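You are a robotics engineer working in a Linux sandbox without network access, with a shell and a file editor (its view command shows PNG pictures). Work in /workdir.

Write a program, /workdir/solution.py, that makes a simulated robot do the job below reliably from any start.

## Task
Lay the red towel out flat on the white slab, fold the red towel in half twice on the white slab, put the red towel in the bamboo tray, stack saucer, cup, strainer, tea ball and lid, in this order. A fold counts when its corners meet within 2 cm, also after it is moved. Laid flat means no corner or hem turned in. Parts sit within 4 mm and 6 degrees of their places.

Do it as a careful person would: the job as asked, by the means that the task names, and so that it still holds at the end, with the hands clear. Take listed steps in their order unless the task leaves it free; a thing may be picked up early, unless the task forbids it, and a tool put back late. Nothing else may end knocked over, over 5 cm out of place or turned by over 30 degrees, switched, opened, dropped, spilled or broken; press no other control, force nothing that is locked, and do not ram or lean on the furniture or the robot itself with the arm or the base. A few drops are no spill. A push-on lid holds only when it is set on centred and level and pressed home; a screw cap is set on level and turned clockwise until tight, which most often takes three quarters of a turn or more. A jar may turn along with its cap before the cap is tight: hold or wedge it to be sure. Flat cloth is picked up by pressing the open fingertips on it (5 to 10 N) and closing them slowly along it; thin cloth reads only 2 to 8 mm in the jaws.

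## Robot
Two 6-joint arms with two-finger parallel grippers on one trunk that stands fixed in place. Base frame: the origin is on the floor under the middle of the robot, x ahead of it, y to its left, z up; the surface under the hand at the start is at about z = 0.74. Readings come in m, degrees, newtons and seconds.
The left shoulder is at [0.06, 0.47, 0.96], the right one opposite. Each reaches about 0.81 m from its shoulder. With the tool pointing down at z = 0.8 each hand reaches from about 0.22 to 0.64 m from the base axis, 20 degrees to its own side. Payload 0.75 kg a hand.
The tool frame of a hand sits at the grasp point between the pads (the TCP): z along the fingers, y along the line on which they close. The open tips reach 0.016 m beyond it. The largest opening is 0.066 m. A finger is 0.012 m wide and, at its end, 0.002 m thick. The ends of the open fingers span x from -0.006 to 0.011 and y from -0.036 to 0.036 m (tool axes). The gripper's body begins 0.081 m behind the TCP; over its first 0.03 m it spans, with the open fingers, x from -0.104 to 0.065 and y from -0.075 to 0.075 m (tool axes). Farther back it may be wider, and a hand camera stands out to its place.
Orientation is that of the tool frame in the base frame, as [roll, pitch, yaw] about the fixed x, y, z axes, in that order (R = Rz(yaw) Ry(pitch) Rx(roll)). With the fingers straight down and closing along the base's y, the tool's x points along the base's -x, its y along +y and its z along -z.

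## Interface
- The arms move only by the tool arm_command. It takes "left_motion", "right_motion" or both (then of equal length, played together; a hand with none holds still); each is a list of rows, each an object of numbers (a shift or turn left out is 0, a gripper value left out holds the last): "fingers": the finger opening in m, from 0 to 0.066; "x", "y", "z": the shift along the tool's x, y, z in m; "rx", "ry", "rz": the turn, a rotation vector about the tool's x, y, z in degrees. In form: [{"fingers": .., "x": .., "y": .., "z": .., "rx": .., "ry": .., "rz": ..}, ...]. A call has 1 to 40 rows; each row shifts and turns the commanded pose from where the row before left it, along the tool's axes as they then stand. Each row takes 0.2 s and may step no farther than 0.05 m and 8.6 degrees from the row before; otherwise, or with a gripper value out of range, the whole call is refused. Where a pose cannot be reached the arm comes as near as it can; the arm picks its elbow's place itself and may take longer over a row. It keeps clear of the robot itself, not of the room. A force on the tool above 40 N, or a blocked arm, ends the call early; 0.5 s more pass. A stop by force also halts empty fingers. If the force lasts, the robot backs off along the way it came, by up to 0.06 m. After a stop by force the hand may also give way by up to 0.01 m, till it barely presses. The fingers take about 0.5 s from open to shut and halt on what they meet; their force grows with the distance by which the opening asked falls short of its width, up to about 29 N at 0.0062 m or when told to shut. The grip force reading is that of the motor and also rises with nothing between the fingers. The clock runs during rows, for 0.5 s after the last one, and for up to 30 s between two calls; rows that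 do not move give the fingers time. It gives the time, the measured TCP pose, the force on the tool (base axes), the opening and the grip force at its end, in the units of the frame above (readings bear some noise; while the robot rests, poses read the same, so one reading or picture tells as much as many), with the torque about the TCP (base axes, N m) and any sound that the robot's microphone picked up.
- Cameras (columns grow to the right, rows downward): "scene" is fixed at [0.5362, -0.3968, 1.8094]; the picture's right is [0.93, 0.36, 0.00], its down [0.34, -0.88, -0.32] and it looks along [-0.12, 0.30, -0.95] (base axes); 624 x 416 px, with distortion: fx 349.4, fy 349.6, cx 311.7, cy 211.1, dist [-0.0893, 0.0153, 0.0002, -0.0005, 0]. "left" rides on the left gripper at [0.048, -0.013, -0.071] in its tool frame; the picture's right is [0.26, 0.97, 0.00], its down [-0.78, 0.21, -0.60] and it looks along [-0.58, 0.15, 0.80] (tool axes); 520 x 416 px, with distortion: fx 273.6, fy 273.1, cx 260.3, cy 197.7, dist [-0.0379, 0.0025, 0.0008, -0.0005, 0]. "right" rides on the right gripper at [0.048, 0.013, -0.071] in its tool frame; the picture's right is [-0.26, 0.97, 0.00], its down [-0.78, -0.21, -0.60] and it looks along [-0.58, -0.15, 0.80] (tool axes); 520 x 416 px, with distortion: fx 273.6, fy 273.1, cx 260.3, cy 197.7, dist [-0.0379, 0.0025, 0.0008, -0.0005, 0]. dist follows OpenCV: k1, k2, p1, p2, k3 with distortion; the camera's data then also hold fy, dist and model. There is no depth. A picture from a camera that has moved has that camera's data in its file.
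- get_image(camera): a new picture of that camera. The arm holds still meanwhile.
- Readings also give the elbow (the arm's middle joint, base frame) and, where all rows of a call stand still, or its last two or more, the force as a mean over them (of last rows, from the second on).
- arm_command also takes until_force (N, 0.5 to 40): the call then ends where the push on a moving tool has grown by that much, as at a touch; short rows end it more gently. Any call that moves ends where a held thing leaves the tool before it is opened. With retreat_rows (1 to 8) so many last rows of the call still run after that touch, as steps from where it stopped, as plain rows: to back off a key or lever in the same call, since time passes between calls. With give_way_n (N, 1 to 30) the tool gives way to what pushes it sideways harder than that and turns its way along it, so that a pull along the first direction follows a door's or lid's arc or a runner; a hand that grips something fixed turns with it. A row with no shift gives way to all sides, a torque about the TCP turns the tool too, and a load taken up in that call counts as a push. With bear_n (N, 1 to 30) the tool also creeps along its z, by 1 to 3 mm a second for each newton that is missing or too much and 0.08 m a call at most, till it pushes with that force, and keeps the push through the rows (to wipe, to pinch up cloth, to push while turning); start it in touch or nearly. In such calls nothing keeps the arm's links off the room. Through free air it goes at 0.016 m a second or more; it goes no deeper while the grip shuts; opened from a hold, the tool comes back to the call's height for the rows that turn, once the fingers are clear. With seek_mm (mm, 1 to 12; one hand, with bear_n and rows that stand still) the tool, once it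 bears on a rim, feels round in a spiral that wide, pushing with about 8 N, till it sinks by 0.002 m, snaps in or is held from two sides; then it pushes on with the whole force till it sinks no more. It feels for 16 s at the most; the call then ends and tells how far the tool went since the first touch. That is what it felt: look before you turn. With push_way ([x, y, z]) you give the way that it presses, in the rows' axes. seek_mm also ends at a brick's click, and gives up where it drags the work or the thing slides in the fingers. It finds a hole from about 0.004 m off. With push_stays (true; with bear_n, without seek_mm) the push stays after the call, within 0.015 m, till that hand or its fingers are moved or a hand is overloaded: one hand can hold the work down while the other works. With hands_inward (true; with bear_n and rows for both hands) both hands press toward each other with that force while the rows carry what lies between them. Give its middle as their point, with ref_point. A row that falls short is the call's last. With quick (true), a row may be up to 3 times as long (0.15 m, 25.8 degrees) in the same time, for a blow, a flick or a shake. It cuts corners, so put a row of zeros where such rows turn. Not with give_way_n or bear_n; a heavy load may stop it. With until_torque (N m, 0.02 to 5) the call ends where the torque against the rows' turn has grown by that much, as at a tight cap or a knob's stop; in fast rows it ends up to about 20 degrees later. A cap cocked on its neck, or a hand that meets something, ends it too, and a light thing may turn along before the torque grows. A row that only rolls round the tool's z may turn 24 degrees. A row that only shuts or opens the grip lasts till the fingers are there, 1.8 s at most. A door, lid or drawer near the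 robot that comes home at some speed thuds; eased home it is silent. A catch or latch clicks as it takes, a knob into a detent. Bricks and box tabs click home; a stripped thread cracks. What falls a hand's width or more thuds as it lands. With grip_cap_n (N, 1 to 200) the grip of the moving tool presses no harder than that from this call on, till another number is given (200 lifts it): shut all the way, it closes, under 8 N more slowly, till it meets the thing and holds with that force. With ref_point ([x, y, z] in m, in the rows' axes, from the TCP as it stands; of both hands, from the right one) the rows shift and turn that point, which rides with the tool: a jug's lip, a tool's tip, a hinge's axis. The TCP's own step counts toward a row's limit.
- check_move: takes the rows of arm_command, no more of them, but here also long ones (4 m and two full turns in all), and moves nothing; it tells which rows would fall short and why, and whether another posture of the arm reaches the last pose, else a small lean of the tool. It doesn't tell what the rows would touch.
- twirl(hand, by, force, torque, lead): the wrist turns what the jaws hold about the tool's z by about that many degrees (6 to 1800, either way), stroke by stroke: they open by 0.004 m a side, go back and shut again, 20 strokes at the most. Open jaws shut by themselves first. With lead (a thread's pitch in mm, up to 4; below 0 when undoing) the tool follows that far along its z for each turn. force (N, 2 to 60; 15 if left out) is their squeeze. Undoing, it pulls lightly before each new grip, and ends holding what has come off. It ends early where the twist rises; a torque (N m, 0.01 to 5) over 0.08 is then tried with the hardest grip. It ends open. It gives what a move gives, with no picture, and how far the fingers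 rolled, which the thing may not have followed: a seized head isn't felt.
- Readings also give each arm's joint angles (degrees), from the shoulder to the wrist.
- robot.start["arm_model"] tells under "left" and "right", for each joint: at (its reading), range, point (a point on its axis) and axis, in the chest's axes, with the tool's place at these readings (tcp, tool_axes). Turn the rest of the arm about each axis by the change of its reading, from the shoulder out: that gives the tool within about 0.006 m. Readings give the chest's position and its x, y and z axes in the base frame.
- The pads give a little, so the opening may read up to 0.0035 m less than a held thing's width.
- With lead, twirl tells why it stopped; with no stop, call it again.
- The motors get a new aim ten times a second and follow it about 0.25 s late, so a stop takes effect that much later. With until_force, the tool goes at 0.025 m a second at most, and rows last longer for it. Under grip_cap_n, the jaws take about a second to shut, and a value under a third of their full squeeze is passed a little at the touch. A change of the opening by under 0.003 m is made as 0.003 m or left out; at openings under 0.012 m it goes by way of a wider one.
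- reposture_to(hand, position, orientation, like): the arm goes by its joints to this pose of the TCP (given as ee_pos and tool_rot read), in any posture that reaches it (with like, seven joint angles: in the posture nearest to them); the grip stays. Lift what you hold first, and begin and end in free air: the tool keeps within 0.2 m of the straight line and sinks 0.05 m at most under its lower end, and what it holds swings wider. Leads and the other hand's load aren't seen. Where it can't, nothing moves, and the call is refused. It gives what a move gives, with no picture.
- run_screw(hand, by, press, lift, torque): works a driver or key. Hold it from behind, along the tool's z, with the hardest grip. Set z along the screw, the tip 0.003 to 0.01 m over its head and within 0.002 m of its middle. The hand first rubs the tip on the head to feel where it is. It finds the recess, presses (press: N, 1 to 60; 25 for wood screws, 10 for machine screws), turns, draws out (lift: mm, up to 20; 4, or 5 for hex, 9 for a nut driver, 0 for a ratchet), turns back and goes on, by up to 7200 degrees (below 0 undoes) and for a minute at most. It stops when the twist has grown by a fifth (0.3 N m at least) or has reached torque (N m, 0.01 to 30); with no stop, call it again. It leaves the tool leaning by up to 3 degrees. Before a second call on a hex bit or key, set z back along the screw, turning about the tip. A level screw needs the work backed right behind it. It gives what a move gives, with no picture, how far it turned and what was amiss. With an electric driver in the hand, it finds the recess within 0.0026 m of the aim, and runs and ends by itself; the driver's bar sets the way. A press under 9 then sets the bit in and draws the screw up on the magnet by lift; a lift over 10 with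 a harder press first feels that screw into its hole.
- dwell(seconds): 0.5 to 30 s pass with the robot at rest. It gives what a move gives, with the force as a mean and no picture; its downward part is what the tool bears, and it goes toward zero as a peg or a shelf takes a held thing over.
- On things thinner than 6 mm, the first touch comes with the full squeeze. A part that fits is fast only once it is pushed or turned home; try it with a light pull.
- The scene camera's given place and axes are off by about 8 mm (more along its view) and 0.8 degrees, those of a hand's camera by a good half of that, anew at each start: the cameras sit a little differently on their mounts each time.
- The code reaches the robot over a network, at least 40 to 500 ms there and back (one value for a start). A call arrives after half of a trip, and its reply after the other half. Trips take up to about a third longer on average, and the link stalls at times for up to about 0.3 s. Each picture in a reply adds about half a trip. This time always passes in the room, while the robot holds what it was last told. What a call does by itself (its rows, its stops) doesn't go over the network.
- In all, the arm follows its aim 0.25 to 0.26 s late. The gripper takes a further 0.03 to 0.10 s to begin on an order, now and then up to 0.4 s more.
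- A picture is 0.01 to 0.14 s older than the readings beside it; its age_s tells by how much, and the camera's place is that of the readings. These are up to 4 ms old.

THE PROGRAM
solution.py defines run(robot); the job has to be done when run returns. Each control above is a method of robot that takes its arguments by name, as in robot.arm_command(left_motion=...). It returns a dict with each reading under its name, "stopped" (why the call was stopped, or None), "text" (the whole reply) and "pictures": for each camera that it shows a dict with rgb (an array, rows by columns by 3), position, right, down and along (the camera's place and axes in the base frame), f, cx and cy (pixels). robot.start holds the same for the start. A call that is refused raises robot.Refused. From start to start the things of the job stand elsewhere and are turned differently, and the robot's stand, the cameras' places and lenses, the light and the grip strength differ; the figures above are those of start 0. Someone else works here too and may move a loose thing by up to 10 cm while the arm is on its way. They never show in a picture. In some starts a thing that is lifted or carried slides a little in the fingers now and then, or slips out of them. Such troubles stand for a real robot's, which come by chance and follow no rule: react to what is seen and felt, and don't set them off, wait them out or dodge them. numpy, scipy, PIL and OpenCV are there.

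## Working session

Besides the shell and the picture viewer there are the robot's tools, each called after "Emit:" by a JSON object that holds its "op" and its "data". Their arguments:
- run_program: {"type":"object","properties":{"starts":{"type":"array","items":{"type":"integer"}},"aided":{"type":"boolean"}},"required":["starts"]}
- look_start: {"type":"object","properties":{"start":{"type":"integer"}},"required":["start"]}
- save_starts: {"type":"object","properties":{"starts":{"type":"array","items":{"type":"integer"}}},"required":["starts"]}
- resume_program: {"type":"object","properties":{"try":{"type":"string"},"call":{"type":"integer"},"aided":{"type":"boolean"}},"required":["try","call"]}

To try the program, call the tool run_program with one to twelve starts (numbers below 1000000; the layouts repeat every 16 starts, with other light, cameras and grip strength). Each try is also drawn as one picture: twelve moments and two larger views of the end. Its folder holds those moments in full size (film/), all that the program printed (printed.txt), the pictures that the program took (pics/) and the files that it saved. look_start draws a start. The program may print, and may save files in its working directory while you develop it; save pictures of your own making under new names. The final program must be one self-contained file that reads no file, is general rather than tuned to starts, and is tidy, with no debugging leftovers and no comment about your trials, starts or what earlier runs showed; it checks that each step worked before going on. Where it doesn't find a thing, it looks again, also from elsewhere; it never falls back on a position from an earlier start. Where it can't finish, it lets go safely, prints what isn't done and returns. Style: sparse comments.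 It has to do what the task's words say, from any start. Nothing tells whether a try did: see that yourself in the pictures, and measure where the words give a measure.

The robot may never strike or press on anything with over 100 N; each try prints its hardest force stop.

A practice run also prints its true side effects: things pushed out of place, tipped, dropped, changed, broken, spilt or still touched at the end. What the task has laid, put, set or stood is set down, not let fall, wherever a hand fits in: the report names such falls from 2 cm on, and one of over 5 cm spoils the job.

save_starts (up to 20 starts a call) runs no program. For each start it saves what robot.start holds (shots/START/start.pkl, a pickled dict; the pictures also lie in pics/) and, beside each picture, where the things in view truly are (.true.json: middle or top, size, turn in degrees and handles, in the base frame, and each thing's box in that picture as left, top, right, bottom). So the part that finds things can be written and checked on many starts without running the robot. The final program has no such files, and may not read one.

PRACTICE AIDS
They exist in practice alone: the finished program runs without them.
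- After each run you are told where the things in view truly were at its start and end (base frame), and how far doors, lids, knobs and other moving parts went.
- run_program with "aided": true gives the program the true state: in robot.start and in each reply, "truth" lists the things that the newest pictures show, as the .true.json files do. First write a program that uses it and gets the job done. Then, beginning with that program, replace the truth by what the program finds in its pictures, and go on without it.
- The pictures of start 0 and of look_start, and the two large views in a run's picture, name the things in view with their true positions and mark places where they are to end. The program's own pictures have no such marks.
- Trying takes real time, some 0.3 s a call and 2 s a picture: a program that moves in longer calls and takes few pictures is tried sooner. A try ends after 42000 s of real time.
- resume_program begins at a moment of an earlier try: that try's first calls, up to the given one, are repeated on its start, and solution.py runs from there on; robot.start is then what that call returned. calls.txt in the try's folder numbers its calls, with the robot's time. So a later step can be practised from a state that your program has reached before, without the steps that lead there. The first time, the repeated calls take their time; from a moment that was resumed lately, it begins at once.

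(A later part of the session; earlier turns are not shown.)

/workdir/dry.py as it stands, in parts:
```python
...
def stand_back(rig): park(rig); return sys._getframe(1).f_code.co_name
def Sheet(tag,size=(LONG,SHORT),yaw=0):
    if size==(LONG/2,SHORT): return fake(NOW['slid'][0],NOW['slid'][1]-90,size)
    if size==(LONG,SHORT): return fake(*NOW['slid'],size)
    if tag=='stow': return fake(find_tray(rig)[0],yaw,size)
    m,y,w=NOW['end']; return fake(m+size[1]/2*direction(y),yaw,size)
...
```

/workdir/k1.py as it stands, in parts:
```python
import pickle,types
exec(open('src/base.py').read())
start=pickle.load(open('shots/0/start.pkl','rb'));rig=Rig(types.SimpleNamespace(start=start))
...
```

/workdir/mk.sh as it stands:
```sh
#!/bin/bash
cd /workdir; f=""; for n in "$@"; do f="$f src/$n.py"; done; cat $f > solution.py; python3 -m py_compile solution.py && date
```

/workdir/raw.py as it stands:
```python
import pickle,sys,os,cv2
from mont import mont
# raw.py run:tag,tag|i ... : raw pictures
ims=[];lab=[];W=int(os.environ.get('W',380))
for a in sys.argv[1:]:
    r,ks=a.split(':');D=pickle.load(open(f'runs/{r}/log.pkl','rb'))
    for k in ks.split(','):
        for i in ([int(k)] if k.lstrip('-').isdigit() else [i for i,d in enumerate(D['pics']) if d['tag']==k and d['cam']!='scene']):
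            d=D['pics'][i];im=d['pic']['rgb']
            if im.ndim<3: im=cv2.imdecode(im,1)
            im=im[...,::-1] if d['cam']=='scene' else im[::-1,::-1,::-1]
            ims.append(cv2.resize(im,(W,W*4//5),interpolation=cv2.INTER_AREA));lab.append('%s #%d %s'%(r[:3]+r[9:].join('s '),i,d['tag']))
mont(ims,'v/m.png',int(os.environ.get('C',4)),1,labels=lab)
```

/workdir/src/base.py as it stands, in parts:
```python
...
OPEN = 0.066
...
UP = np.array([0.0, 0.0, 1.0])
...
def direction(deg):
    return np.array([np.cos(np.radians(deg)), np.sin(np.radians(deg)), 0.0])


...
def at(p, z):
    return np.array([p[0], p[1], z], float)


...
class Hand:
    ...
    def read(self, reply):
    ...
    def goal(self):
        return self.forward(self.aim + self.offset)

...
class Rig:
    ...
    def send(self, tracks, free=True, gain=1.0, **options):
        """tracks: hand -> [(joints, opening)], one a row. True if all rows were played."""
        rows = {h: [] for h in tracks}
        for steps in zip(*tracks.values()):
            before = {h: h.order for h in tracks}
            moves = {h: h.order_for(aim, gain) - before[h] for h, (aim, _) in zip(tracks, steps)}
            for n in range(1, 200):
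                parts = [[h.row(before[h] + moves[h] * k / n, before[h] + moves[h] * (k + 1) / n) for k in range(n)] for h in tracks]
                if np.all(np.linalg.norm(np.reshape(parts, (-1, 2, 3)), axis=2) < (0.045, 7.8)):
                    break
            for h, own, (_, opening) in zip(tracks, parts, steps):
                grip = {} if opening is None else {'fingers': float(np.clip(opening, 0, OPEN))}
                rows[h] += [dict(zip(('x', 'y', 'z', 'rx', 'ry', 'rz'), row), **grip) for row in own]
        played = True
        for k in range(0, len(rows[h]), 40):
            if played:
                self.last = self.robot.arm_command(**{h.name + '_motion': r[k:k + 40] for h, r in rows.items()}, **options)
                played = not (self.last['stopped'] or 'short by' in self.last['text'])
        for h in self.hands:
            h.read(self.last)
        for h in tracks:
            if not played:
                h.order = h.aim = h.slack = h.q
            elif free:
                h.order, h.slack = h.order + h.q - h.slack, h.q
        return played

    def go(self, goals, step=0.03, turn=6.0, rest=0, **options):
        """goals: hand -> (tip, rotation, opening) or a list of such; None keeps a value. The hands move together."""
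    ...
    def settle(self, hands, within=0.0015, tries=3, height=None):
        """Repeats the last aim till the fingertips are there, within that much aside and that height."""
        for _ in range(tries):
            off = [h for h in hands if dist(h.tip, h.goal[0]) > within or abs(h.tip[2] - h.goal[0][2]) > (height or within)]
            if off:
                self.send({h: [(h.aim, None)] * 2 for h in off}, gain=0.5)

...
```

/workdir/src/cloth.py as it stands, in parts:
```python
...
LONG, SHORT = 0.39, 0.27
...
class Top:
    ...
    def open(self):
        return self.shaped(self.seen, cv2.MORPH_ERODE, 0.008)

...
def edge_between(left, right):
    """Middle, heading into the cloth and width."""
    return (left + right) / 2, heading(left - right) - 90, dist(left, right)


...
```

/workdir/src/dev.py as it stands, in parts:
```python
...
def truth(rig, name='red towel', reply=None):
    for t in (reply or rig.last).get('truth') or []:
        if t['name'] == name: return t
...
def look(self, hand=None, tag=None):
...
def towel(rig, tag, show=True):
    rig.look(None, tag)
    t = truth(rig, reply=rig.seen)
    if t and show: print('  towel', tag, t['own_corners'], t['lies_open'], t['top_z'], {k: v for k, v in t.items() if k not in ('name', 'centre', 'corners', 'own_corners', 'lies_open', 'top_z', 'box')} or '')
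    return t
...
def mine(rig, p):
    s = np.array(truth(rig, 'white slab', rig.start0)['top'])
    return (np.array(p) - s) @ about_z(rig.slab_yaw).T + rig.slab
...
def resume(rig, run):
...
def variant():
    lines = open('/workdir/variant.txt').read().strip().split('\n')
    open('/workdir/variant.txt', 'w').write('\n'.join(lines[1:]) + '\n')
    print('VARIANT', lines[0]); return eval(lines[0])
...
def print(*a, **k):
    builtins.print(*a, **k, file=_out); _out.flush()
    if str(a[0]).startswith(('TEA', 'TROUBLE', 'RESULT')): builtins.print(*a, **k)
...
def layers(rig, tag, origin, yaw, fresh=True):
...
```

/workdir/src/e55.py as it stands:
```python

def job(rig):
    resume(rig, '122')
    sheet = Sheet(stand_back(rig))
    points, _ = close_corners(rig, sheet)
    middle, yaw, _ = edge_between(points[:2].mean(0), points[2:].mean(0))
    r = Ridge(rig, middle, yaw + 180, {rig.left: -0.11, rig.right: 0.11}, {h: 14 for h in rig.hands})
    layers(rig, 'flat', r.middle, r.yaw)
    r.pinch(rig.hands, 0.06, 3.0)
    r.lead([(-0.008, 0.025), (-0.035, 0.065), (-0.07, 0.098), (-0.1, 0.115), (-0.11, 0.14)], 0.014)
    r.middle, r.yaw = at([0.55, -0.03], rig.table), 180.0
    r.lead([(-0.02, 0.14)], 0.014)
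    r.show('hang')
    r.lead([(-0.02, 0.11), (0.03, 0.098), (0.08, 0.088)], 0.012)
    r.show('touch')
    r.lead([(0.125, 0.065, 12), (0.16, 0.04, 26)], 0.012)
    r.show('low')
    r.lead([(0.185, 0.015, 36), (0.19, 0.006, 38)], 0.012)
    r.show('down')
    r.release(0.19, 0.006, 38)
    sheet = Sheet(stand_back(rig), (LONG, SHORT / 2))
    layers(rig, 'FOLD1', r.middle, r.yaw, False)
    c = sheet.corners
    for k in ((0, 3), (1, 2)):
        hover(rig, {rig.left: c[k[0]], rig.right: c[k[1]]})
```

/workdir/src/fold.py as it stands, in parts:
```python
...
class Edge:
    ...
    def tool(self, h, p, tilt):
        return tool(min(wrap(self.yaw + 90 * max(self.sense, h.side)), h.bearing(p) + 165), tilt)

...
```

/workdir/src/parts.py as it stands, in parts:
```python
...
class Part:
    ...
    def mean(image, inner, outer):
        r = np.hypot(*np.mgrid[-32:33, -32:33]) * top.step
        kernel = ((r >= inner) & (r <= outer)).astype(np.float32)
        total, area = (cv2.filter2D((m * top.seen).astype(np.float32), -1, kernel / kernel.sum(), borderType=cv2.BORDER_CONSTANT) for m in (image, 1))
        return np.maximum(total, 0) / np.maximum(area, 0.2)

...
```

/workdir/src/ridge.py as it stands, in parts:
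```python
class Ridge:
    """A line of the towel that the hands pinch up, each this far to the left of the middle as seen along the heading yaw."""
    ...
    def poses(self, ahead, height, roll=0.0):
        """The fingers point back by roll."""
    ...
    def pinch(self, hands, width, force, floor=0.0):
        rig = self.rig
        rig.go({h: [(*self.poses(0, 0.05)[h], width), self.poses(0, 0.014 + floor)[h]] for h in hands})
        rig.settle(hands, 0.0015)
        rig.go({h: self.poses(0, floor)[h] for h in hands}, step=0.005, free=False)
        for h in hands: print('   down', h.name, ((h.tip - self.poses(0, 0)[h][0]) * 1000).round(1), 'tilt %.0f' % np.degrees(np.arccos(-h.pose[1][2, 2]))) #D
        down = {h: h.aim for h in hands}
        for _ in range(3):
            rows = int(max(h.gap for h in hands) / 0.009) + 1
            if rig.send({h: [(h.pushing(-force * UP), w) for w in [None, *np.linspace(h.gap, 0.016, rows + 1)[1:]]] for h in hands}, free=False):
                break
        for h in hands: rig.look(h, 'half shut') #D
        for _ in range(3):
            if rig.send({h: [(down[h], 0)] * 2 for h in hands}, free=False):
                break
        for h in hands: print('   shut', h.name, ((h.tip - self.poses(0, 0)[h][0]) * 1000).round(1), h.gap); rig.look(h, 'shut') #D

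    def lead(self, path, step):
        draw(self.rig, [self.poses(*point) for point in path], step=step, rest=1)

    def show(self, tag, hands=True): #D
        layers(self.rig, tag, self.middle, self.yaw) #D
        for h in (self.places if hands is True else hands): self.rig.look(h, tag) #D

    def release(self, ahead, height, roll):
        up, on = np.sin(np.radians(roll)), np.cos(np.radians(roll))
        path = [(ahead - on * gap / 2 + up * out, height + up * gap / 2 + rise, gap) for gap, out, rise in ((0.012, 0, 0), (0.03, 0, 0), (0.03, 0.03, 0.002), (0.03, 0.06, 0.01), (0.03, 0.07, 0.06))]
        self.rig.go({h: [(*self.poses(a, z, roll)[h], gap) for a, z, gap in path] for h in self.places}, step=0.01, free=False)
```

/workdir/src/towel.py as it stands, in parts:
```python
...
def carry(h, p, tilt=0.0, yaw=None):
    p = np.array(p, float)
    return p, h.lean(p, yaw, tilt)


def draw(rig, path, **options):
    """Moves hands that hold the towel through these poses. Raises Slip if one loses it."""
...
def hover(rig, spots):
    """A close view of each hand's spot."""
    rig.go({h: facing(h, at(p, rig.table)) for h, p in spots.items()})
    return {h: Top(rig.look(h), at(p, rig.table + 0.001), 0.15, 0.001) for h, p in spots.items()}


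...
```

```bash
cd /workdir && cat runs/123_start1/mine.txt && W=380 C=4 python3 raw.py 123_start1:shut,hang,touch,low,down,job
```

```text
  [job #0 t=233] [[585, 157, 1], [544, -232, 1], [276, -200, 7], [312, 188, 8]] open 0.98 top 0.748
   sheet 1.008 yaw -5 [ 97.  96.  90. 102.] [-4.  3.  4.  3.] [5. 8. 5. 6.] [ 5. -3.]
   corner 0 (1.3, array([0.2, 0.2, 0.1, 0. , 0.3]), 'T c0 3')
   corner 2 (0.8, array([0.1, 0.1, 0. , 0. , 0.3]), 'T c2 6')
   corner 1 (2.3, array([0.2, 0.3, 0.1, 0.1, 0.4]), 'T c3 7')
   corner 3 (2.0, array([0. , 0.1, 0.1, 0. , 0.3]), 'T c1 1')
flat t=240 pairs 391 390 cross 275 270 all 480 [[-137, -194, 1], [-135, 197, 1], [136, 192, 7], [139, -198, 8]] hands [128, -178, 122] [-120, 183, 116] 0.0659 0.0659
   down left [ 1.9 -2.2  7.4] tilt 15
   down right [1.4 1.  4.3] tilt 15
   shut left [ 0.4 -2.4  4.7] 0.0021
   shut right [3.7 0.8 4.3] 0.0021
hang t=260 pairs 372 366 cross 12 18 all 374 [[-39, -193, 20], [-24, 179, 11], [-6, 180, 10], [-29, -185, 18]] hands [-19, -106, 150] [-18, 104, 143] 0.0021 0.0021
touch t=264 pairs 385 378 cross 39 9 all 388 [[-8, -188, 1], [6, 197, 1], [15, 199, 1], [29, -179, 1]] hands [79, -109, 86] [79, 114, 86] 0.0021 0.0021
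low t=267 pairs 382 374 cross 38 9 all 386 [[35, -190, 1], [43, 192, 1], [51, 195, 1], [70, -178, 1]] hands [156, -112, 41] [155, 111, 44] 0.0021 0.0021
down t=269 pairs 386 372 cross 32 6 all 391 [[65, -196, 3], [62, 190, 2], [65, 195, 1], [89, -176, 1]] hands [187, -112, 6] [189, 113, 4] 0.0021 0.0021
  [job #22 t=277] [[485, 166, 3], [488, -220, 1], [485, -225, 1], [461, 146, 1]] open 0.51 top 0.754
   sheet 1.067 yaw -0 [117. 102.  93. 109.] [ 4. -2. -0.  4.] [5. 6. 4. 6.] [-5. -5.]
FOLD1 t=277 pairs 386 372 cross 32 6 all 391 [[65, -196, 3], [62, 190, 1], [65, 195, 1], [89, -176, 1]]
```

View /workdir/v/m.png

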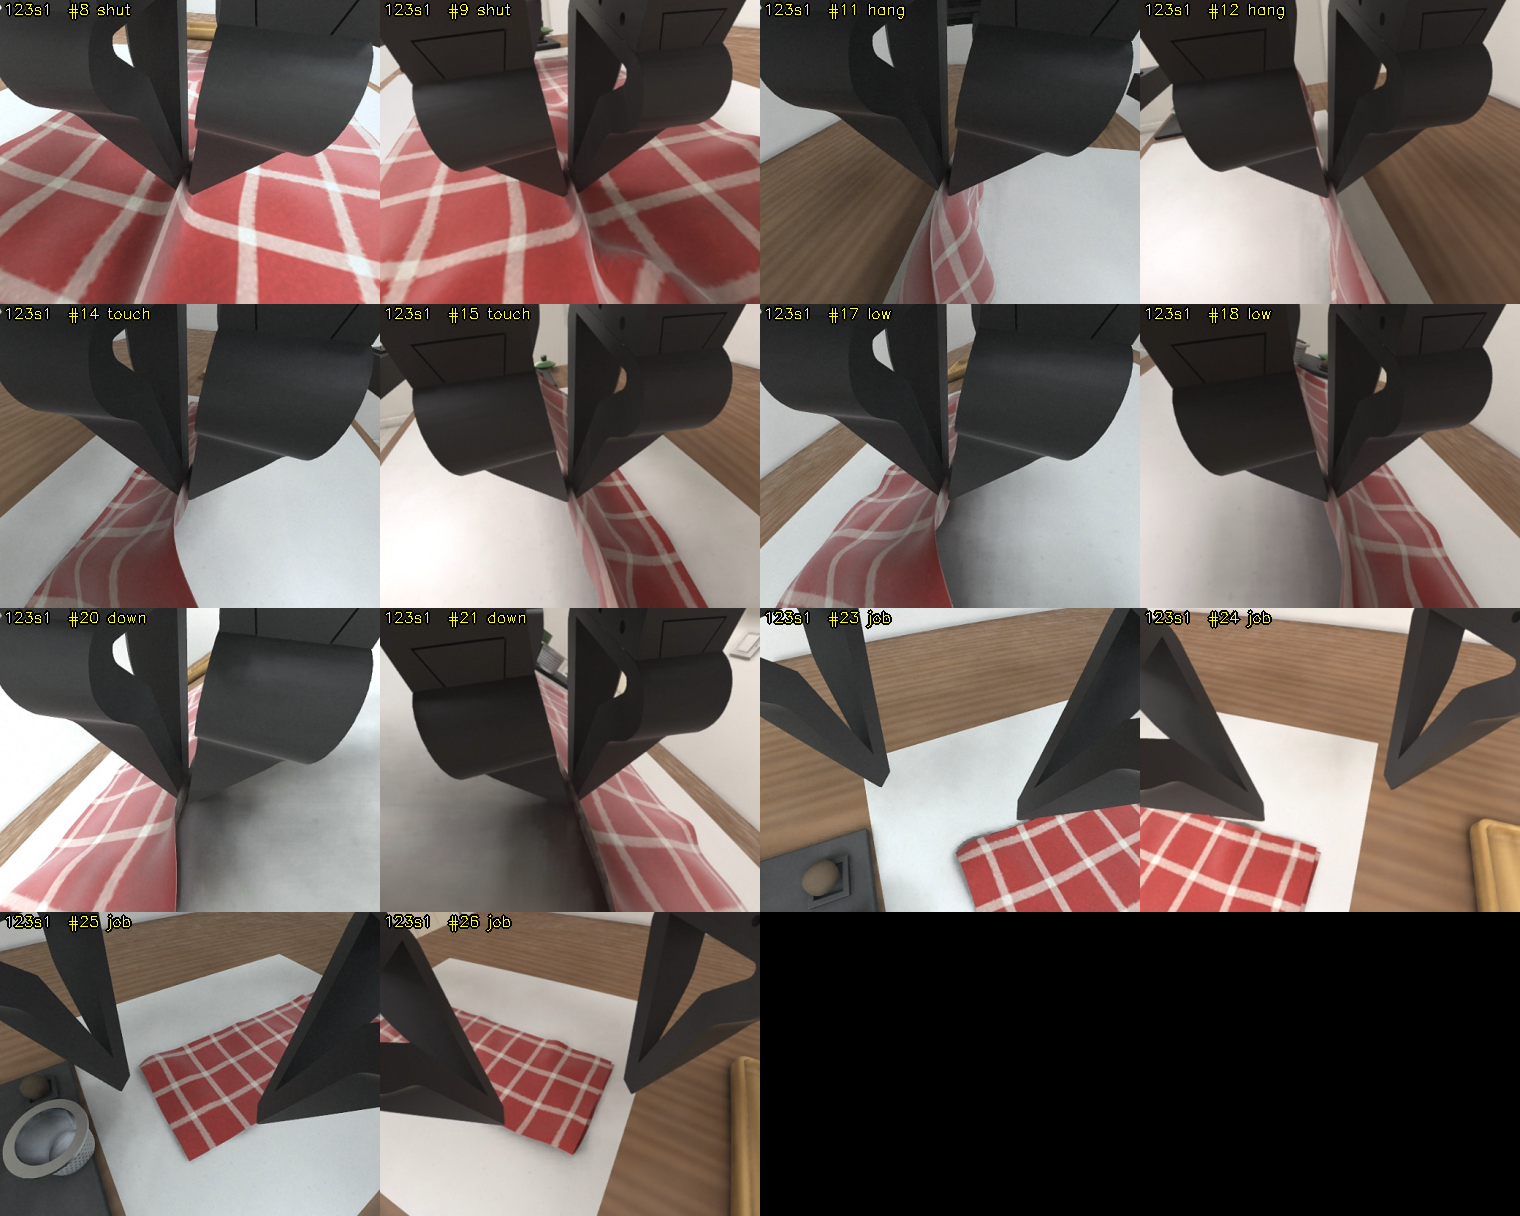

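```bash
cd /workdir && python3 - <<'E'
import re
s=open('src/base.py').read()
s=s.replace("""        rows = {h: [] for h in tracks}
        for steps""","""        rows, longest = {h: [] for h in tracks}, np.array([0.045, 7.8]) * (3.2 if options.get('quick') else 1)
        for steps""").replace("axis=2) < (0.045, 7.8)):","axis=2) < longest):")
open('src/base.py','w').write(s)
s=open('src/ridge.py').read()
s=s.replace("""    def lead(self, path, step):
        draw(self.rig, [self.poses(*point) for point in path], step=step, rest=1)""","""    def lead(self, path, step, **options):
        draw(self.rig, [self.poses(*point) for point in path], step=step, rest=1, **options)""")
open('src/ridge.py','w').write(s)
s=open('src/e55.py').read()
s=s.replace("""    r.lead([(-0.02, 0.11), (0.03, 0.098), (0.08, 0.088)], 0.012)
""","""    r.lead([(0.095, 0.085)], 0.14, quick=True)
""")
open('src/e55.py','w').write(s)
E
./mk.sh base cam calib cloth dev towel flat tray fold ridge e55
```

```text
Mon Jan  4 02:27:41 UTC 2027
```

Emit:
{"op": "resume_program", "data": {"try": "123_start1", "call": 130, "aided": true}}

```text
start 1: the program ran to its end; ended at 277 s after 47 calls; force stops 0; side effects: towel tray was pushed out of place; picture: runs/124_start1/film.png
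truly, at the start (base frame, m): red towel middle [0.51, 0.071, 0.762], its own corners [[0.546, 0.179, 0.742], [0.462, 0.063, 0.741], [0.536, -0.044, 0.741], [0.604, 0.169, 0.741]], 24% lying open; white slab top [0.448, -0.02, 0.74], turned -90.0 degrees; towel tray top [0.408, -0.339, 0.746], turned -89.0 degrees; green saucer middle [0.306, 0.364, 0.757], turned -4.0 degrees; green tea cup middle [0.402, 0.37, 0.783], turned -92.0 degrees; tea strainer middle [0.427, 0.254, 0.771], turned -108.0 degrees; pressed tea ball middle [0.512, 0.271, 0.762], turned -94.0 degrees; green cup lid middle [0.548, 0.386, 0.766], turned 112.0 degrees; tea board middle [0.402, 0.323, 0.747], turned -92.0 degrees; bamboo tray middle [0.408, -0.339, 0.751], turned -89.0 degrees
truly, at the end (base frame, m): red towel middle [0.428, -0.037, 0.742], its own corners [[0.501, 0.154, 0.742], [0.489, -0.232, 0.742], [0.487, -0.235, 0.741], [0.498, 0.157, 0.741]], 52% lying open; white slab top [0.448, -0.02, 0.74], turned -90.0 degrees; towel tray top [0.427, -0.476, 0.746], turned -90.0 degrees; green saucer middle [0.306, 0.364, 0.757], turned -4.0 degrees; green tea cup middle [0.402, 0.37, 0.783], turned -92.0 degrees; tea strainer middle [0.427, 0.254, 0.771], turned -108.0 degrees; pressed tea ball middle [0.512, 0.271, 0.762], turned -94.0 degrees; green cup lid middle [0.548, 0.386, 0.766], turned 112.0 degrees; tea board middle [0.402, 0.323, 0.747], turned -92.0 degrees; bamboo tray middle [0.427, -0.476, 0.751], turned -90.0 degrees
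```

```bash
cd /workdir && tail -n +7 runs/124_start1/mine.txt
```

```text
flat t=240 pairs 391 390 cross 275 270 all 480 [[-136, -196, 1], [-134, 194, 1], [136, 190, 7], [140, -200, 8]] hands [126, -183, 123] [-122, 181, 115] 0.0659 0.0659
   down left [ 1.6 -0.7  7. ] tilt 15
   down right [-0.   1.6  4.5] tilt 15
   shut left [ 2.5 -0.2  6. ] 0.0021
   shut right [1.5 1.5 5.4] 0.0021
hang t=257 pairs 376 373 cross 11 13 all 376 [[-37, -193, 10], [-18, 183, 11], [-5, 182, 8], [-26, -190, 10]] hands [-19, -107, 139] [-18, 106, 140] 0.0021 0.0021
touch t=258 pairs 387 394 cross 12 6 all 394 [[17, -192, 2], [28, 195, 1], [34, 197, 1], [28, -197, 1]] hands [95, -113, 86] [92, 112, 85] 0.0021 0.0021
low t=262 pairs 386 393 cross 9 4 all 393 [[37, -189, 2], [47, 197, 2], [50, 199, 1], [45, -194, 1]] hands [154, -110, 44] [158, 114, 40] 0.0021 0.0021
down t=264 pairs 385 392 cross 4 5 all 392 [[58, -192, 2], [65, 193, 2], [67, 197, 1], [61, -195, 1]] hands [187, -111, 9] [189, 111, 7] 0.0021 0.0021
  [job #22 t=271] [[492, 162, 2], [485, -224, 2], [483, -227, 1], [489, 165, 1]] open 0.52 top 0.75
   sheet 1.063 yaw -1 [109.  98.  94. 105.] [-3. -1. -0.  3.] [5. 4. 3. 4.] [-4. -3.]
FOLD1 t=271 pairs 386 392 cross 4 4 all 392 [[58, -192, 2], [65, 194, 2], [67, 197, 1], [61, -195, 1]]
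```

```bash
cd /workdir
cat > src/e56.py <<'E'

def job(rig):
    resume(rig, '124')
    v = variant()
    L, R = rig.hands
    sheet = Sheet(stand_back(rig), (LONG, SHORT / 2))
    c = mine(rig, truth(rig, reply=rig.seen)['own_corners']); c = c[np.argsort(-c[:, 1])]
    hem, yaw, _ = edge_between(c[:2].mean(0), c[2:].mean(0))
    for k, (d, width, force) in enumerate(v['pinch']):
        if k:
            rig.go({R: [(None, None, 0.012), (None, None, width), (R.goal[0] + 0.012 * UP,)]}, free=False)
        r = Ridge(rig, hem + (d - SHORT / 2) * direction(yaw), yaw - 90, {R: 0.0}, {R: 0})
        r.pinch([R], width, force, 0.001)
        r.show('pinched', [])
    r.lead([(-0.008, 0.03), (-0.04, 0.08)], 0.014)
    r.show('lifting')
    r.lead([(-0.08, 0.135), (-0.12, 0.172), (-0.13, 0.21)], 0.014)
    r.middle, r.yaw = at([0.4, 0.09], rig.table), -90.0
    r.lead([(0, 0.21)], 0.014)
    rig.go({L: (*carry(L, [0.29, 0.17, rig.table + 0.12], 40, -35), OPEN)})
    r.show('hang', rig.hands)
    r.lead([(0.125, 0.145), (0.17, 0.115)], 0.15, quick=True)
    r.show('touch', rig.hands)
    r.lead([(0.23, 0.065, 12), (0.275, 0.04, 26), (0.3, 0.015, 36), (0.305, 0.007, 38)], 0.012)
    r.show('down')
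    r.release(0.305, 0.007, 38)
    sheet = Sheet(stand_back(rig), (LONG / 2, SHORT / 2))
    layers(rig, 'FOLD2', r.middle, r.yaw, False)
    c = sheet.corners
    hover(rig, {L: c[:2].mean(0)})
    hover(rig, {R: c[2:].mean(0)})
E
./mk.sh base cam calib cloth dev towel flat tray fold ridge e56; tail -8 runs/124_start1/calls.txt; echo "dict(pinch=[(0.018,0.06,3),(0.065,0.036,1)])" > variant.txt
```

```text
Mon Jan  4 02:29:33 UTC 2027
170 271.1 s arm_command
171 271.1 s get_image
172 274.8 s arm_command
173 274.9 s get_image
174 275.0 s get_image
175 276.6 s arm_command
176 276.7 s get_image
177 276.8 s get_image
```

Emit:
{"op": "resume_program", "data": {"try": "124_start1", "call": 170, "aided": true}}

```text
start 1: the program ran to its end; ended at 331 s after 45 calls; force stops 0; side effects: towel tray was pushed out of place; picture: runs/125_start1/film.png
truly, at the start (base frame, m): red towel middle [0.51, 0.071, 0.762], its own corners [[0.546, 0.179, 0.742], [0.462, 0.063, 0.741], [0.536, -0.044, 0.741], [0.604, 0.169, 0.741]], 24% lying open; white slab top [0.448, -0.02, 0.74], turned -90.0 degrees; towel tray top [0.408, -0.339, 0.746], turned -89.0 degrees; green saucer middle [0.306, 0.364, 0.757], turned -4.0 degrees; green tea cup middle [0.402, 0.37, 0.783], turned -92.0 degrees; tea strainer middle [0.427, 0.254, 0.771], turned -108.0 degrees; pressed tea ball middle [0.512, 0.271, 0.762], turned -94.0 degrees; green cup lid middle [0.548, 0.386, 0.766], turned 112.0 degrees; tea board middle [0.402, 0.323, 0.747], turned -92.0 degrees; bamboo tray middle [0.408, -0.339, 0.751], turned -89.0 degrees
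truly, at the end (base frame, m): red towel middle [0.394, -0.115, 0.75], its own corners [[0.505, -0.052, 0.741], [0.431, -0.046, 0.741], [0.409, -0.052, 0.741], [0.364, 0.023, 0.741]], 31% lying open; white slab top [0.448, -0.02, 0.74], turned -90.0 degrees; towel tray top [0.427, -0.476, 0.746], turned -90.0 degrees; green saucer middle [0.306, 0.364, 0.757], turned -4.0 degrees; green tea cup middle [0.402, 0.37, 0.783], turned -92.0 degrees; tea strainer middle [0.427, 0.254, 0.771], turned -108.0 degrees; pressed tea ball middle [0.512, 0.271, 0.762], turned -94.0 degrees; green cup lid middle [0.548, 0.386, 0.766], turned 112.0 degrees; bamboo tray middle [0.427, -0.476, 0.751], turned -90.0 degrees; tea board middle [0.402, 0.323, 0.747], turned -92.0 degrees
```

```bash
cd /workdir && cat runs/125_start1/mine.txt && W=380 C=4 python3 raw.py "125_start1:half shut,shut,lifting,hang,touch,down,job"
```

```text
VARIANT dict(pinch=[(0.018,0.06,3),(0.065,0.036,1)])
  [job #0 t=271] [[492, 162, 2], [485, -224, 2], [483, -227, 1], [489, 165, 1]] open 0.52 top 0.75
   sheet 1.062 yaw -1 [109.  98.  96. 105.] [-2.  0. -1.  4.] [5. 5. 4. 4.] [-4. -3.]
   down right [-0.7  3.8  6.3] tilt 1
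   shut right [6.2 8.3 8.8] 0.0019
pinched t=289 pairs 376 387 cross 7 5 all 387 [[-194, 105, 2], [183, 100, 3], [187, 99, 1], [-201, 102, 1]] hands [-524, -112, 287] [-8, 6, 9] 0.0659 0.0019
   down right [ 1.1 -1.2  2.9] tilt 0
   shut right [5.5 0.5 7.1] 0.0021
pinched t=300 pairs 369 389 cross 15 6 all 389 [[-186, 60, 3], [184, 52, 3], [190, 51, 1], [-200, 54, 1]] hands [-524, -159, 287] [-1, 5, 7] 0.0659 0.0021
lifting t=302 pairs 311 334 cross 12 13 all 334 [[-188, 60, 2], [124, 54, 4], [136, 50, 1], [-199, 54, 1]] hands [-524, -159, 287] [-35, 3, 82] 0.0659 0.0021
hang t=310 pairs 14 88 cross 75 48 all 88 [[-1, 52, 33], [1, 38, 31], [32, 19, 1], [-56, 13, 1]] hands [-86, -108, 118] [-1, 1, 214] 0.0659 0.0021
touch t=312 pairs 73 91 cross 157 22 all 157 [[98, 109, 1], [76, 40, 1], [68, 20, 1], [-22, 8, 1]] hands [-85, -108, 118] [170, 1, 118] 0.0659 0.0021
down t=317 pairs 74 87 cross 160 23 all 160 [[133, 99, 1], [128, 25, 1], [135, 3, 2], [61, -44, 1]] hands [-85, -108, 118] [299, -2, 7] 0.0659 0.0021
  [job #17 t=323] [[499, -43, 1], [425, -38, 1], [403, -45, 1], [357, 30, 1]] open 0.31 top 0.782
   sheet 1.289 yaw -11 [ 95. 129. 128. 115.] [-33. -29.  13.  10.] [20. 37. 11.  4.] [-37.  -7.]
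FOLD2 t=323 pairs 74 87 cross 160 23 all 160 [[133, 99, 1], [128, 25, 1], [135, 3, 1], [60, -43, 1]]
```

View /workdir/v/m.png

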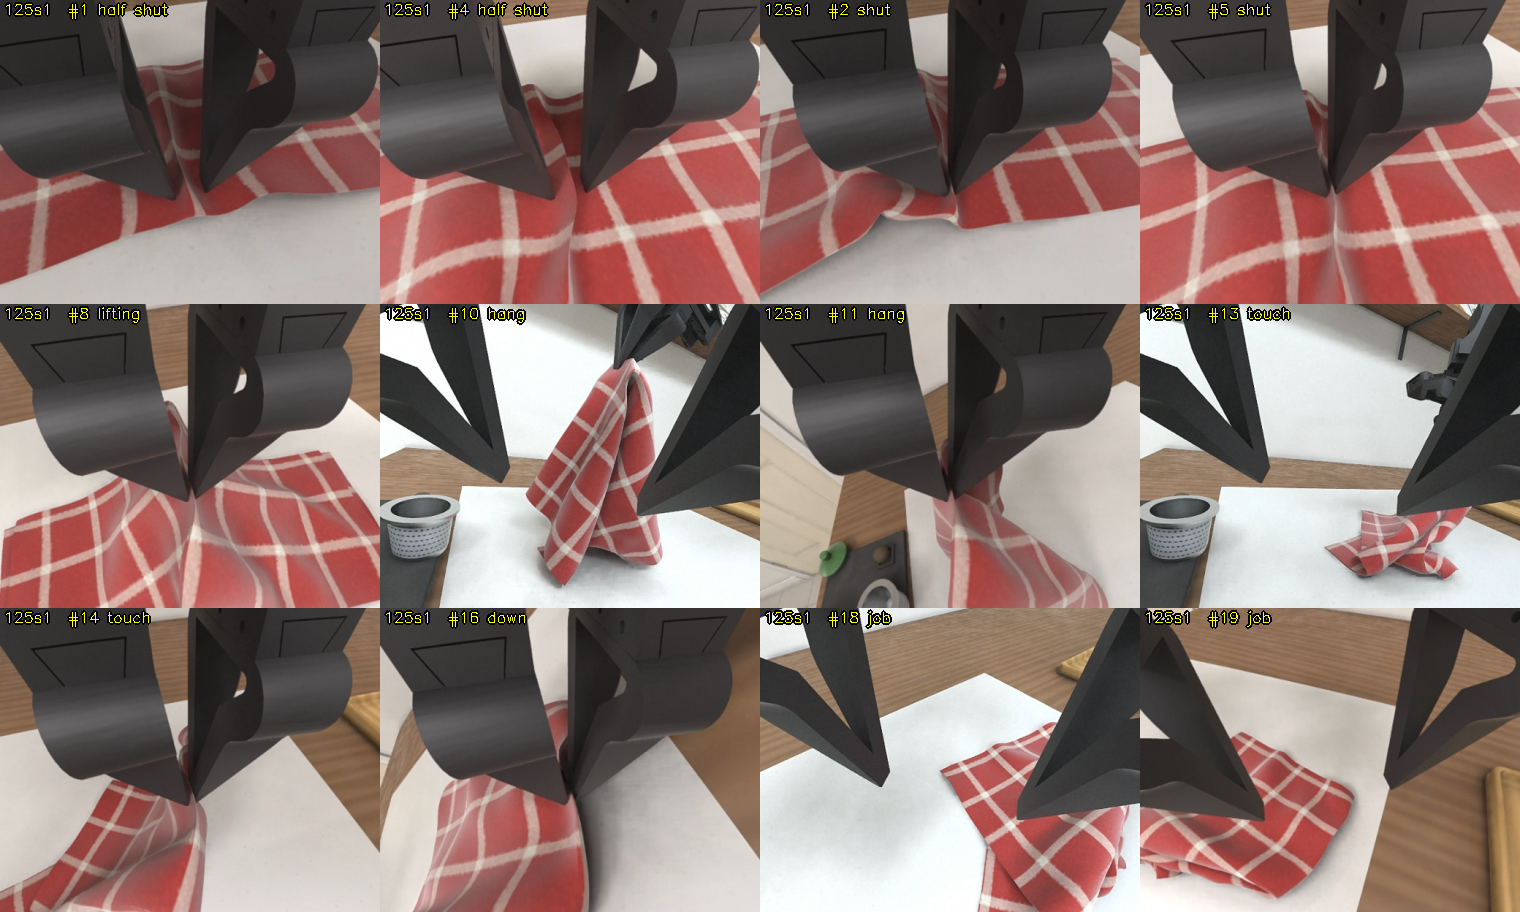

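```bash
cd /workdir && python3 - <<'E'
s=open('src/e56.py').read()
s=s.replace("""    for k, (d, width, force) in enumerate(v['pinch']):""","""    def pins(span, height):
        spots = {h: at(hem + (v['d'] - SHORT / 2) * direction(yaw) + h.side * span / 2 * direction(yaw + 90), rig.table + height) for h in rig.hands}
        return {h: (p, tool(yaw - 90 * h.side, 36), OPEN) for h, p in spots.items()}
    a, b = v['span']
    rig.go({h: [pins(a, 0.08)[h], pins(a, 0.018)[h]] for h in rig.hands})
    rig.settle(rig.hands, 0.0015)
    rig.go(pins(a, -0.002), step=0.006, free=False, rest=1)
    print('pins', [((h.tip - pins(a, 0)[h][0]) * 1000).round(1) for h in rig.hands])
    rig.go(pins(b, -0.002), step=0.004, free=False, rest=1)
    print('pins', [((h.tip - pins(b, 0)[h][0]) * 1000).round(1) for h in rig.hands])
    layers(rig, 'arched', hem, yaw - 90); [rig.look(h, 'arch') for h in rig.hands]
    rig.go(pins(b + 0.02, 0.08), step=0.015)
    rig.go({L: (*carry(L, [0.27, 0.1, rig.table + 0.1], 30, -50), OPEN)})
    layers(rig, 'arched', hem, yaw - 90); [rig.look(h, 'arch') for h in rig.hands]
    rig.go({L: (*carry(L, [0.27, 0.3, rig.table + 0.15], 30, -50), OPEN)})
    for k, (d, width, force) in enumerate(v['pinch']):""")
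s=s.replace("resume(rig, '124')","resume(rig, '124_start1')")
open('src/e56.py','w').write(s)
s=open('src/ridge.py').read()
s=s.replace("[(*self.poses(0, 0.05)[h], width),","[(*self.poses(0, 0.07)[h], width),")
open('src/ridge.py','w').write(s)
E
./mk.sh base cam calib cloth dev towel flat tray fold ridge e56; echo "dict(d=0.05,span=(0.115,0.062),pinch=[(0.067,0.056,1)])" > variant.txt
```

```text
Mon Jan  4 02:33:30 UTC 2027
```

Emit:
{"op": "resume_program", "data": {"try": "125_start1", "call": 170, "aided": true}}

```text
start 1: the program ran to its end; ended at 330 s after 46 calls; force stops 0; side effects: towel tray was pushed out of place; picture: runs/126_start1/film.png
truly, at the start (base frame, m): red towel middle [0.51, 0.071, 0.762], its own corners [[0.546, 0.179, 0.742], [0.462, 0.063, 0.741], [0.536, -0.044, 0.741], [0.604, 0.169, 0.741]], 24% lying open; white slab top [0.448, -0.02, 0.74], turned -90.0 degrees; towel tray top [0.408, -0.339, 0.746], turned -89.0 degrees; green saucer middle [0.306, 0.364, 0.757], turned -4.0 degrees; green tea cup middle [0.402, 0.37, 0.783], turned -92.0 degrees; tea strainer middle [0.427, 0.254, 0.771], turned -108.0 degrees; pressed tea ball middle [0.512, 0.271, 0.762], turned -94.0 degrees; green cup lid middle [0.548, 0.386, 0.766], turned 112.0 degrees; tea board middle [0.402, 0.323, 0.747], turned -92.0 degrees; bamboo tray middle [0.408, -0.339, 0.751], turned -89.0 degrees
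truly, at the end (base frame, m): red towel middle [0.41, -0.163, 0.744], its own corners [[0.477, -0.067, 0.745], [0.476, -0.083, 0.741], [0.474, -0.065, 0.742], [0.474, -0.064, 0.744]], 26% lying open; white slab top [0.448, -0.02, 0.74], turned -90.0 degrees; towel tray top [0.427, -0.476, 0.746], turned -90.0 degrees; green saucer middle [0.306, 0.364, 0.757], turned -4.0 degrees; green tea cup middle [0.402, 0.37, 0.783], turned -92.0 degrees; tea strainer middle [0.427, 0.254, 0.771], turned -108.0 degrees; pressed tea ball middle [0.512, 0.271, 0.762], turned -94.0 degrees; green cup lid middle [0.548, 0.386, 0.766], turned 112.0 degrees; bamboo tray middle [0.427, -0.476, 0.751], turned -90.0 degrees; tea board middle [0.402, 0.323, 0.747], turned -92.0 degrees
```

```bash
cd /workdir && cat runs/126_start1/mine.txt && W=380 C=4 python3 raw.py "126_start1:arch,half shut,shut,lifting,hang,touch,down,job"
```

```text
VARIANT dict(d=0.05,span=(0.115,0.062),pinch=[(0.067,0.056,1)])
  [job #0 t=271] [[492, 162, 2], [485, -224, 2], [483, -227, 1], [489, 165, 1]] open 0.52 top 0.75
   sheet 1.062 yaw -1 [106. 100.  96. 105.] [-3.  1. -1.  3.] [5. 4. 3. 4.] [-4. -3.]
pins [array([ 1.9, -3.1,  6.8]), array([1.6, 2.5, 6.2])]
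!! hands 12 mm apart 280.6
pins [array([ 8. , -0.3,  6.8]), array([4.6, 1.5, 5.6])]
arched t=283 pairs 337 345 cross 5 4 all 345 [[-169, 4, 2], [168, 1, 2], [172, 0, 1], [-173, 1, 1]] hands [-31, -77, 7] [29, -80, 6] 0.0659 0.0659
arched t=287 pairs 337 344 cross 4 4 all 344 [[-169, 4, 2], [168, 1, 2], [172, 0, 1], [-172, 1, 1]] hands [-124, -216, 105] [40, -87, 82] 0.0659 0.0659
   down right [-0.3 -0.3  2.5] tilt 0
   shut right [3.7 3.7 6.6] 0.0029
pinched t=300 pairs 296 303 cross 4 4 all 303 [[-152, 69, 2], [144, 69, 2], [148, 68, 1], [-155, 67, 1]] hands [-325, -158, 149] [-4, 4, 7] 0.0659 0.0029
lifting t=303 pairs 210 215 cross 3 4 all 215 [[-145, 71, 2], [65, 76, 2], [68, 74, 1], [-147, 69, 1]] hands [-325, -158, 149] [-39, 1, 81] 0.0659 0.0029
hang t=309 pairs 30 7 cross 18 9 all 30 [[18, 76, 71], [28, 51, 59], [24, 57, 62], [18, 60, 62]] hands [-82, -114, 115] [-1, 0, 207] 0.0659 0.0029
touch t=312 pairs 30 8 cross 7 19 all 30 [[107, 77, 1], [137, 73, 1], [118, 72, 1], [110, 71, 1]] hands [-82, -113, 114] [170, 3, 125] 0.0659 0.0029
down t=316 pairs 17 1 cross 3 18 all 19 [[148, 70, 5], [165, 70, 1], [147, 68, 3], [146, 68, 4]] hands [-82, -113, 114] [299, -1, 9] 0.0659 0.0029
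  [job #20 t=323] [[471, -59, 5], [470, -75, 1], [468, -57, 2], [468, -56, 4]] open 0.26 top 0.756
   sheet 1.091 yaw -1 [104.  97. 103. 106.] [-2. -0.  1. -5.] [3. 3. 3. 5.] [-4. -7.]
FOLD2 t=323 pairs 17 2 cross 4 18 all 19 [[149, 71, 5], [165, 70, 1], [147, 68, 2], [146, 68, 4]]
```

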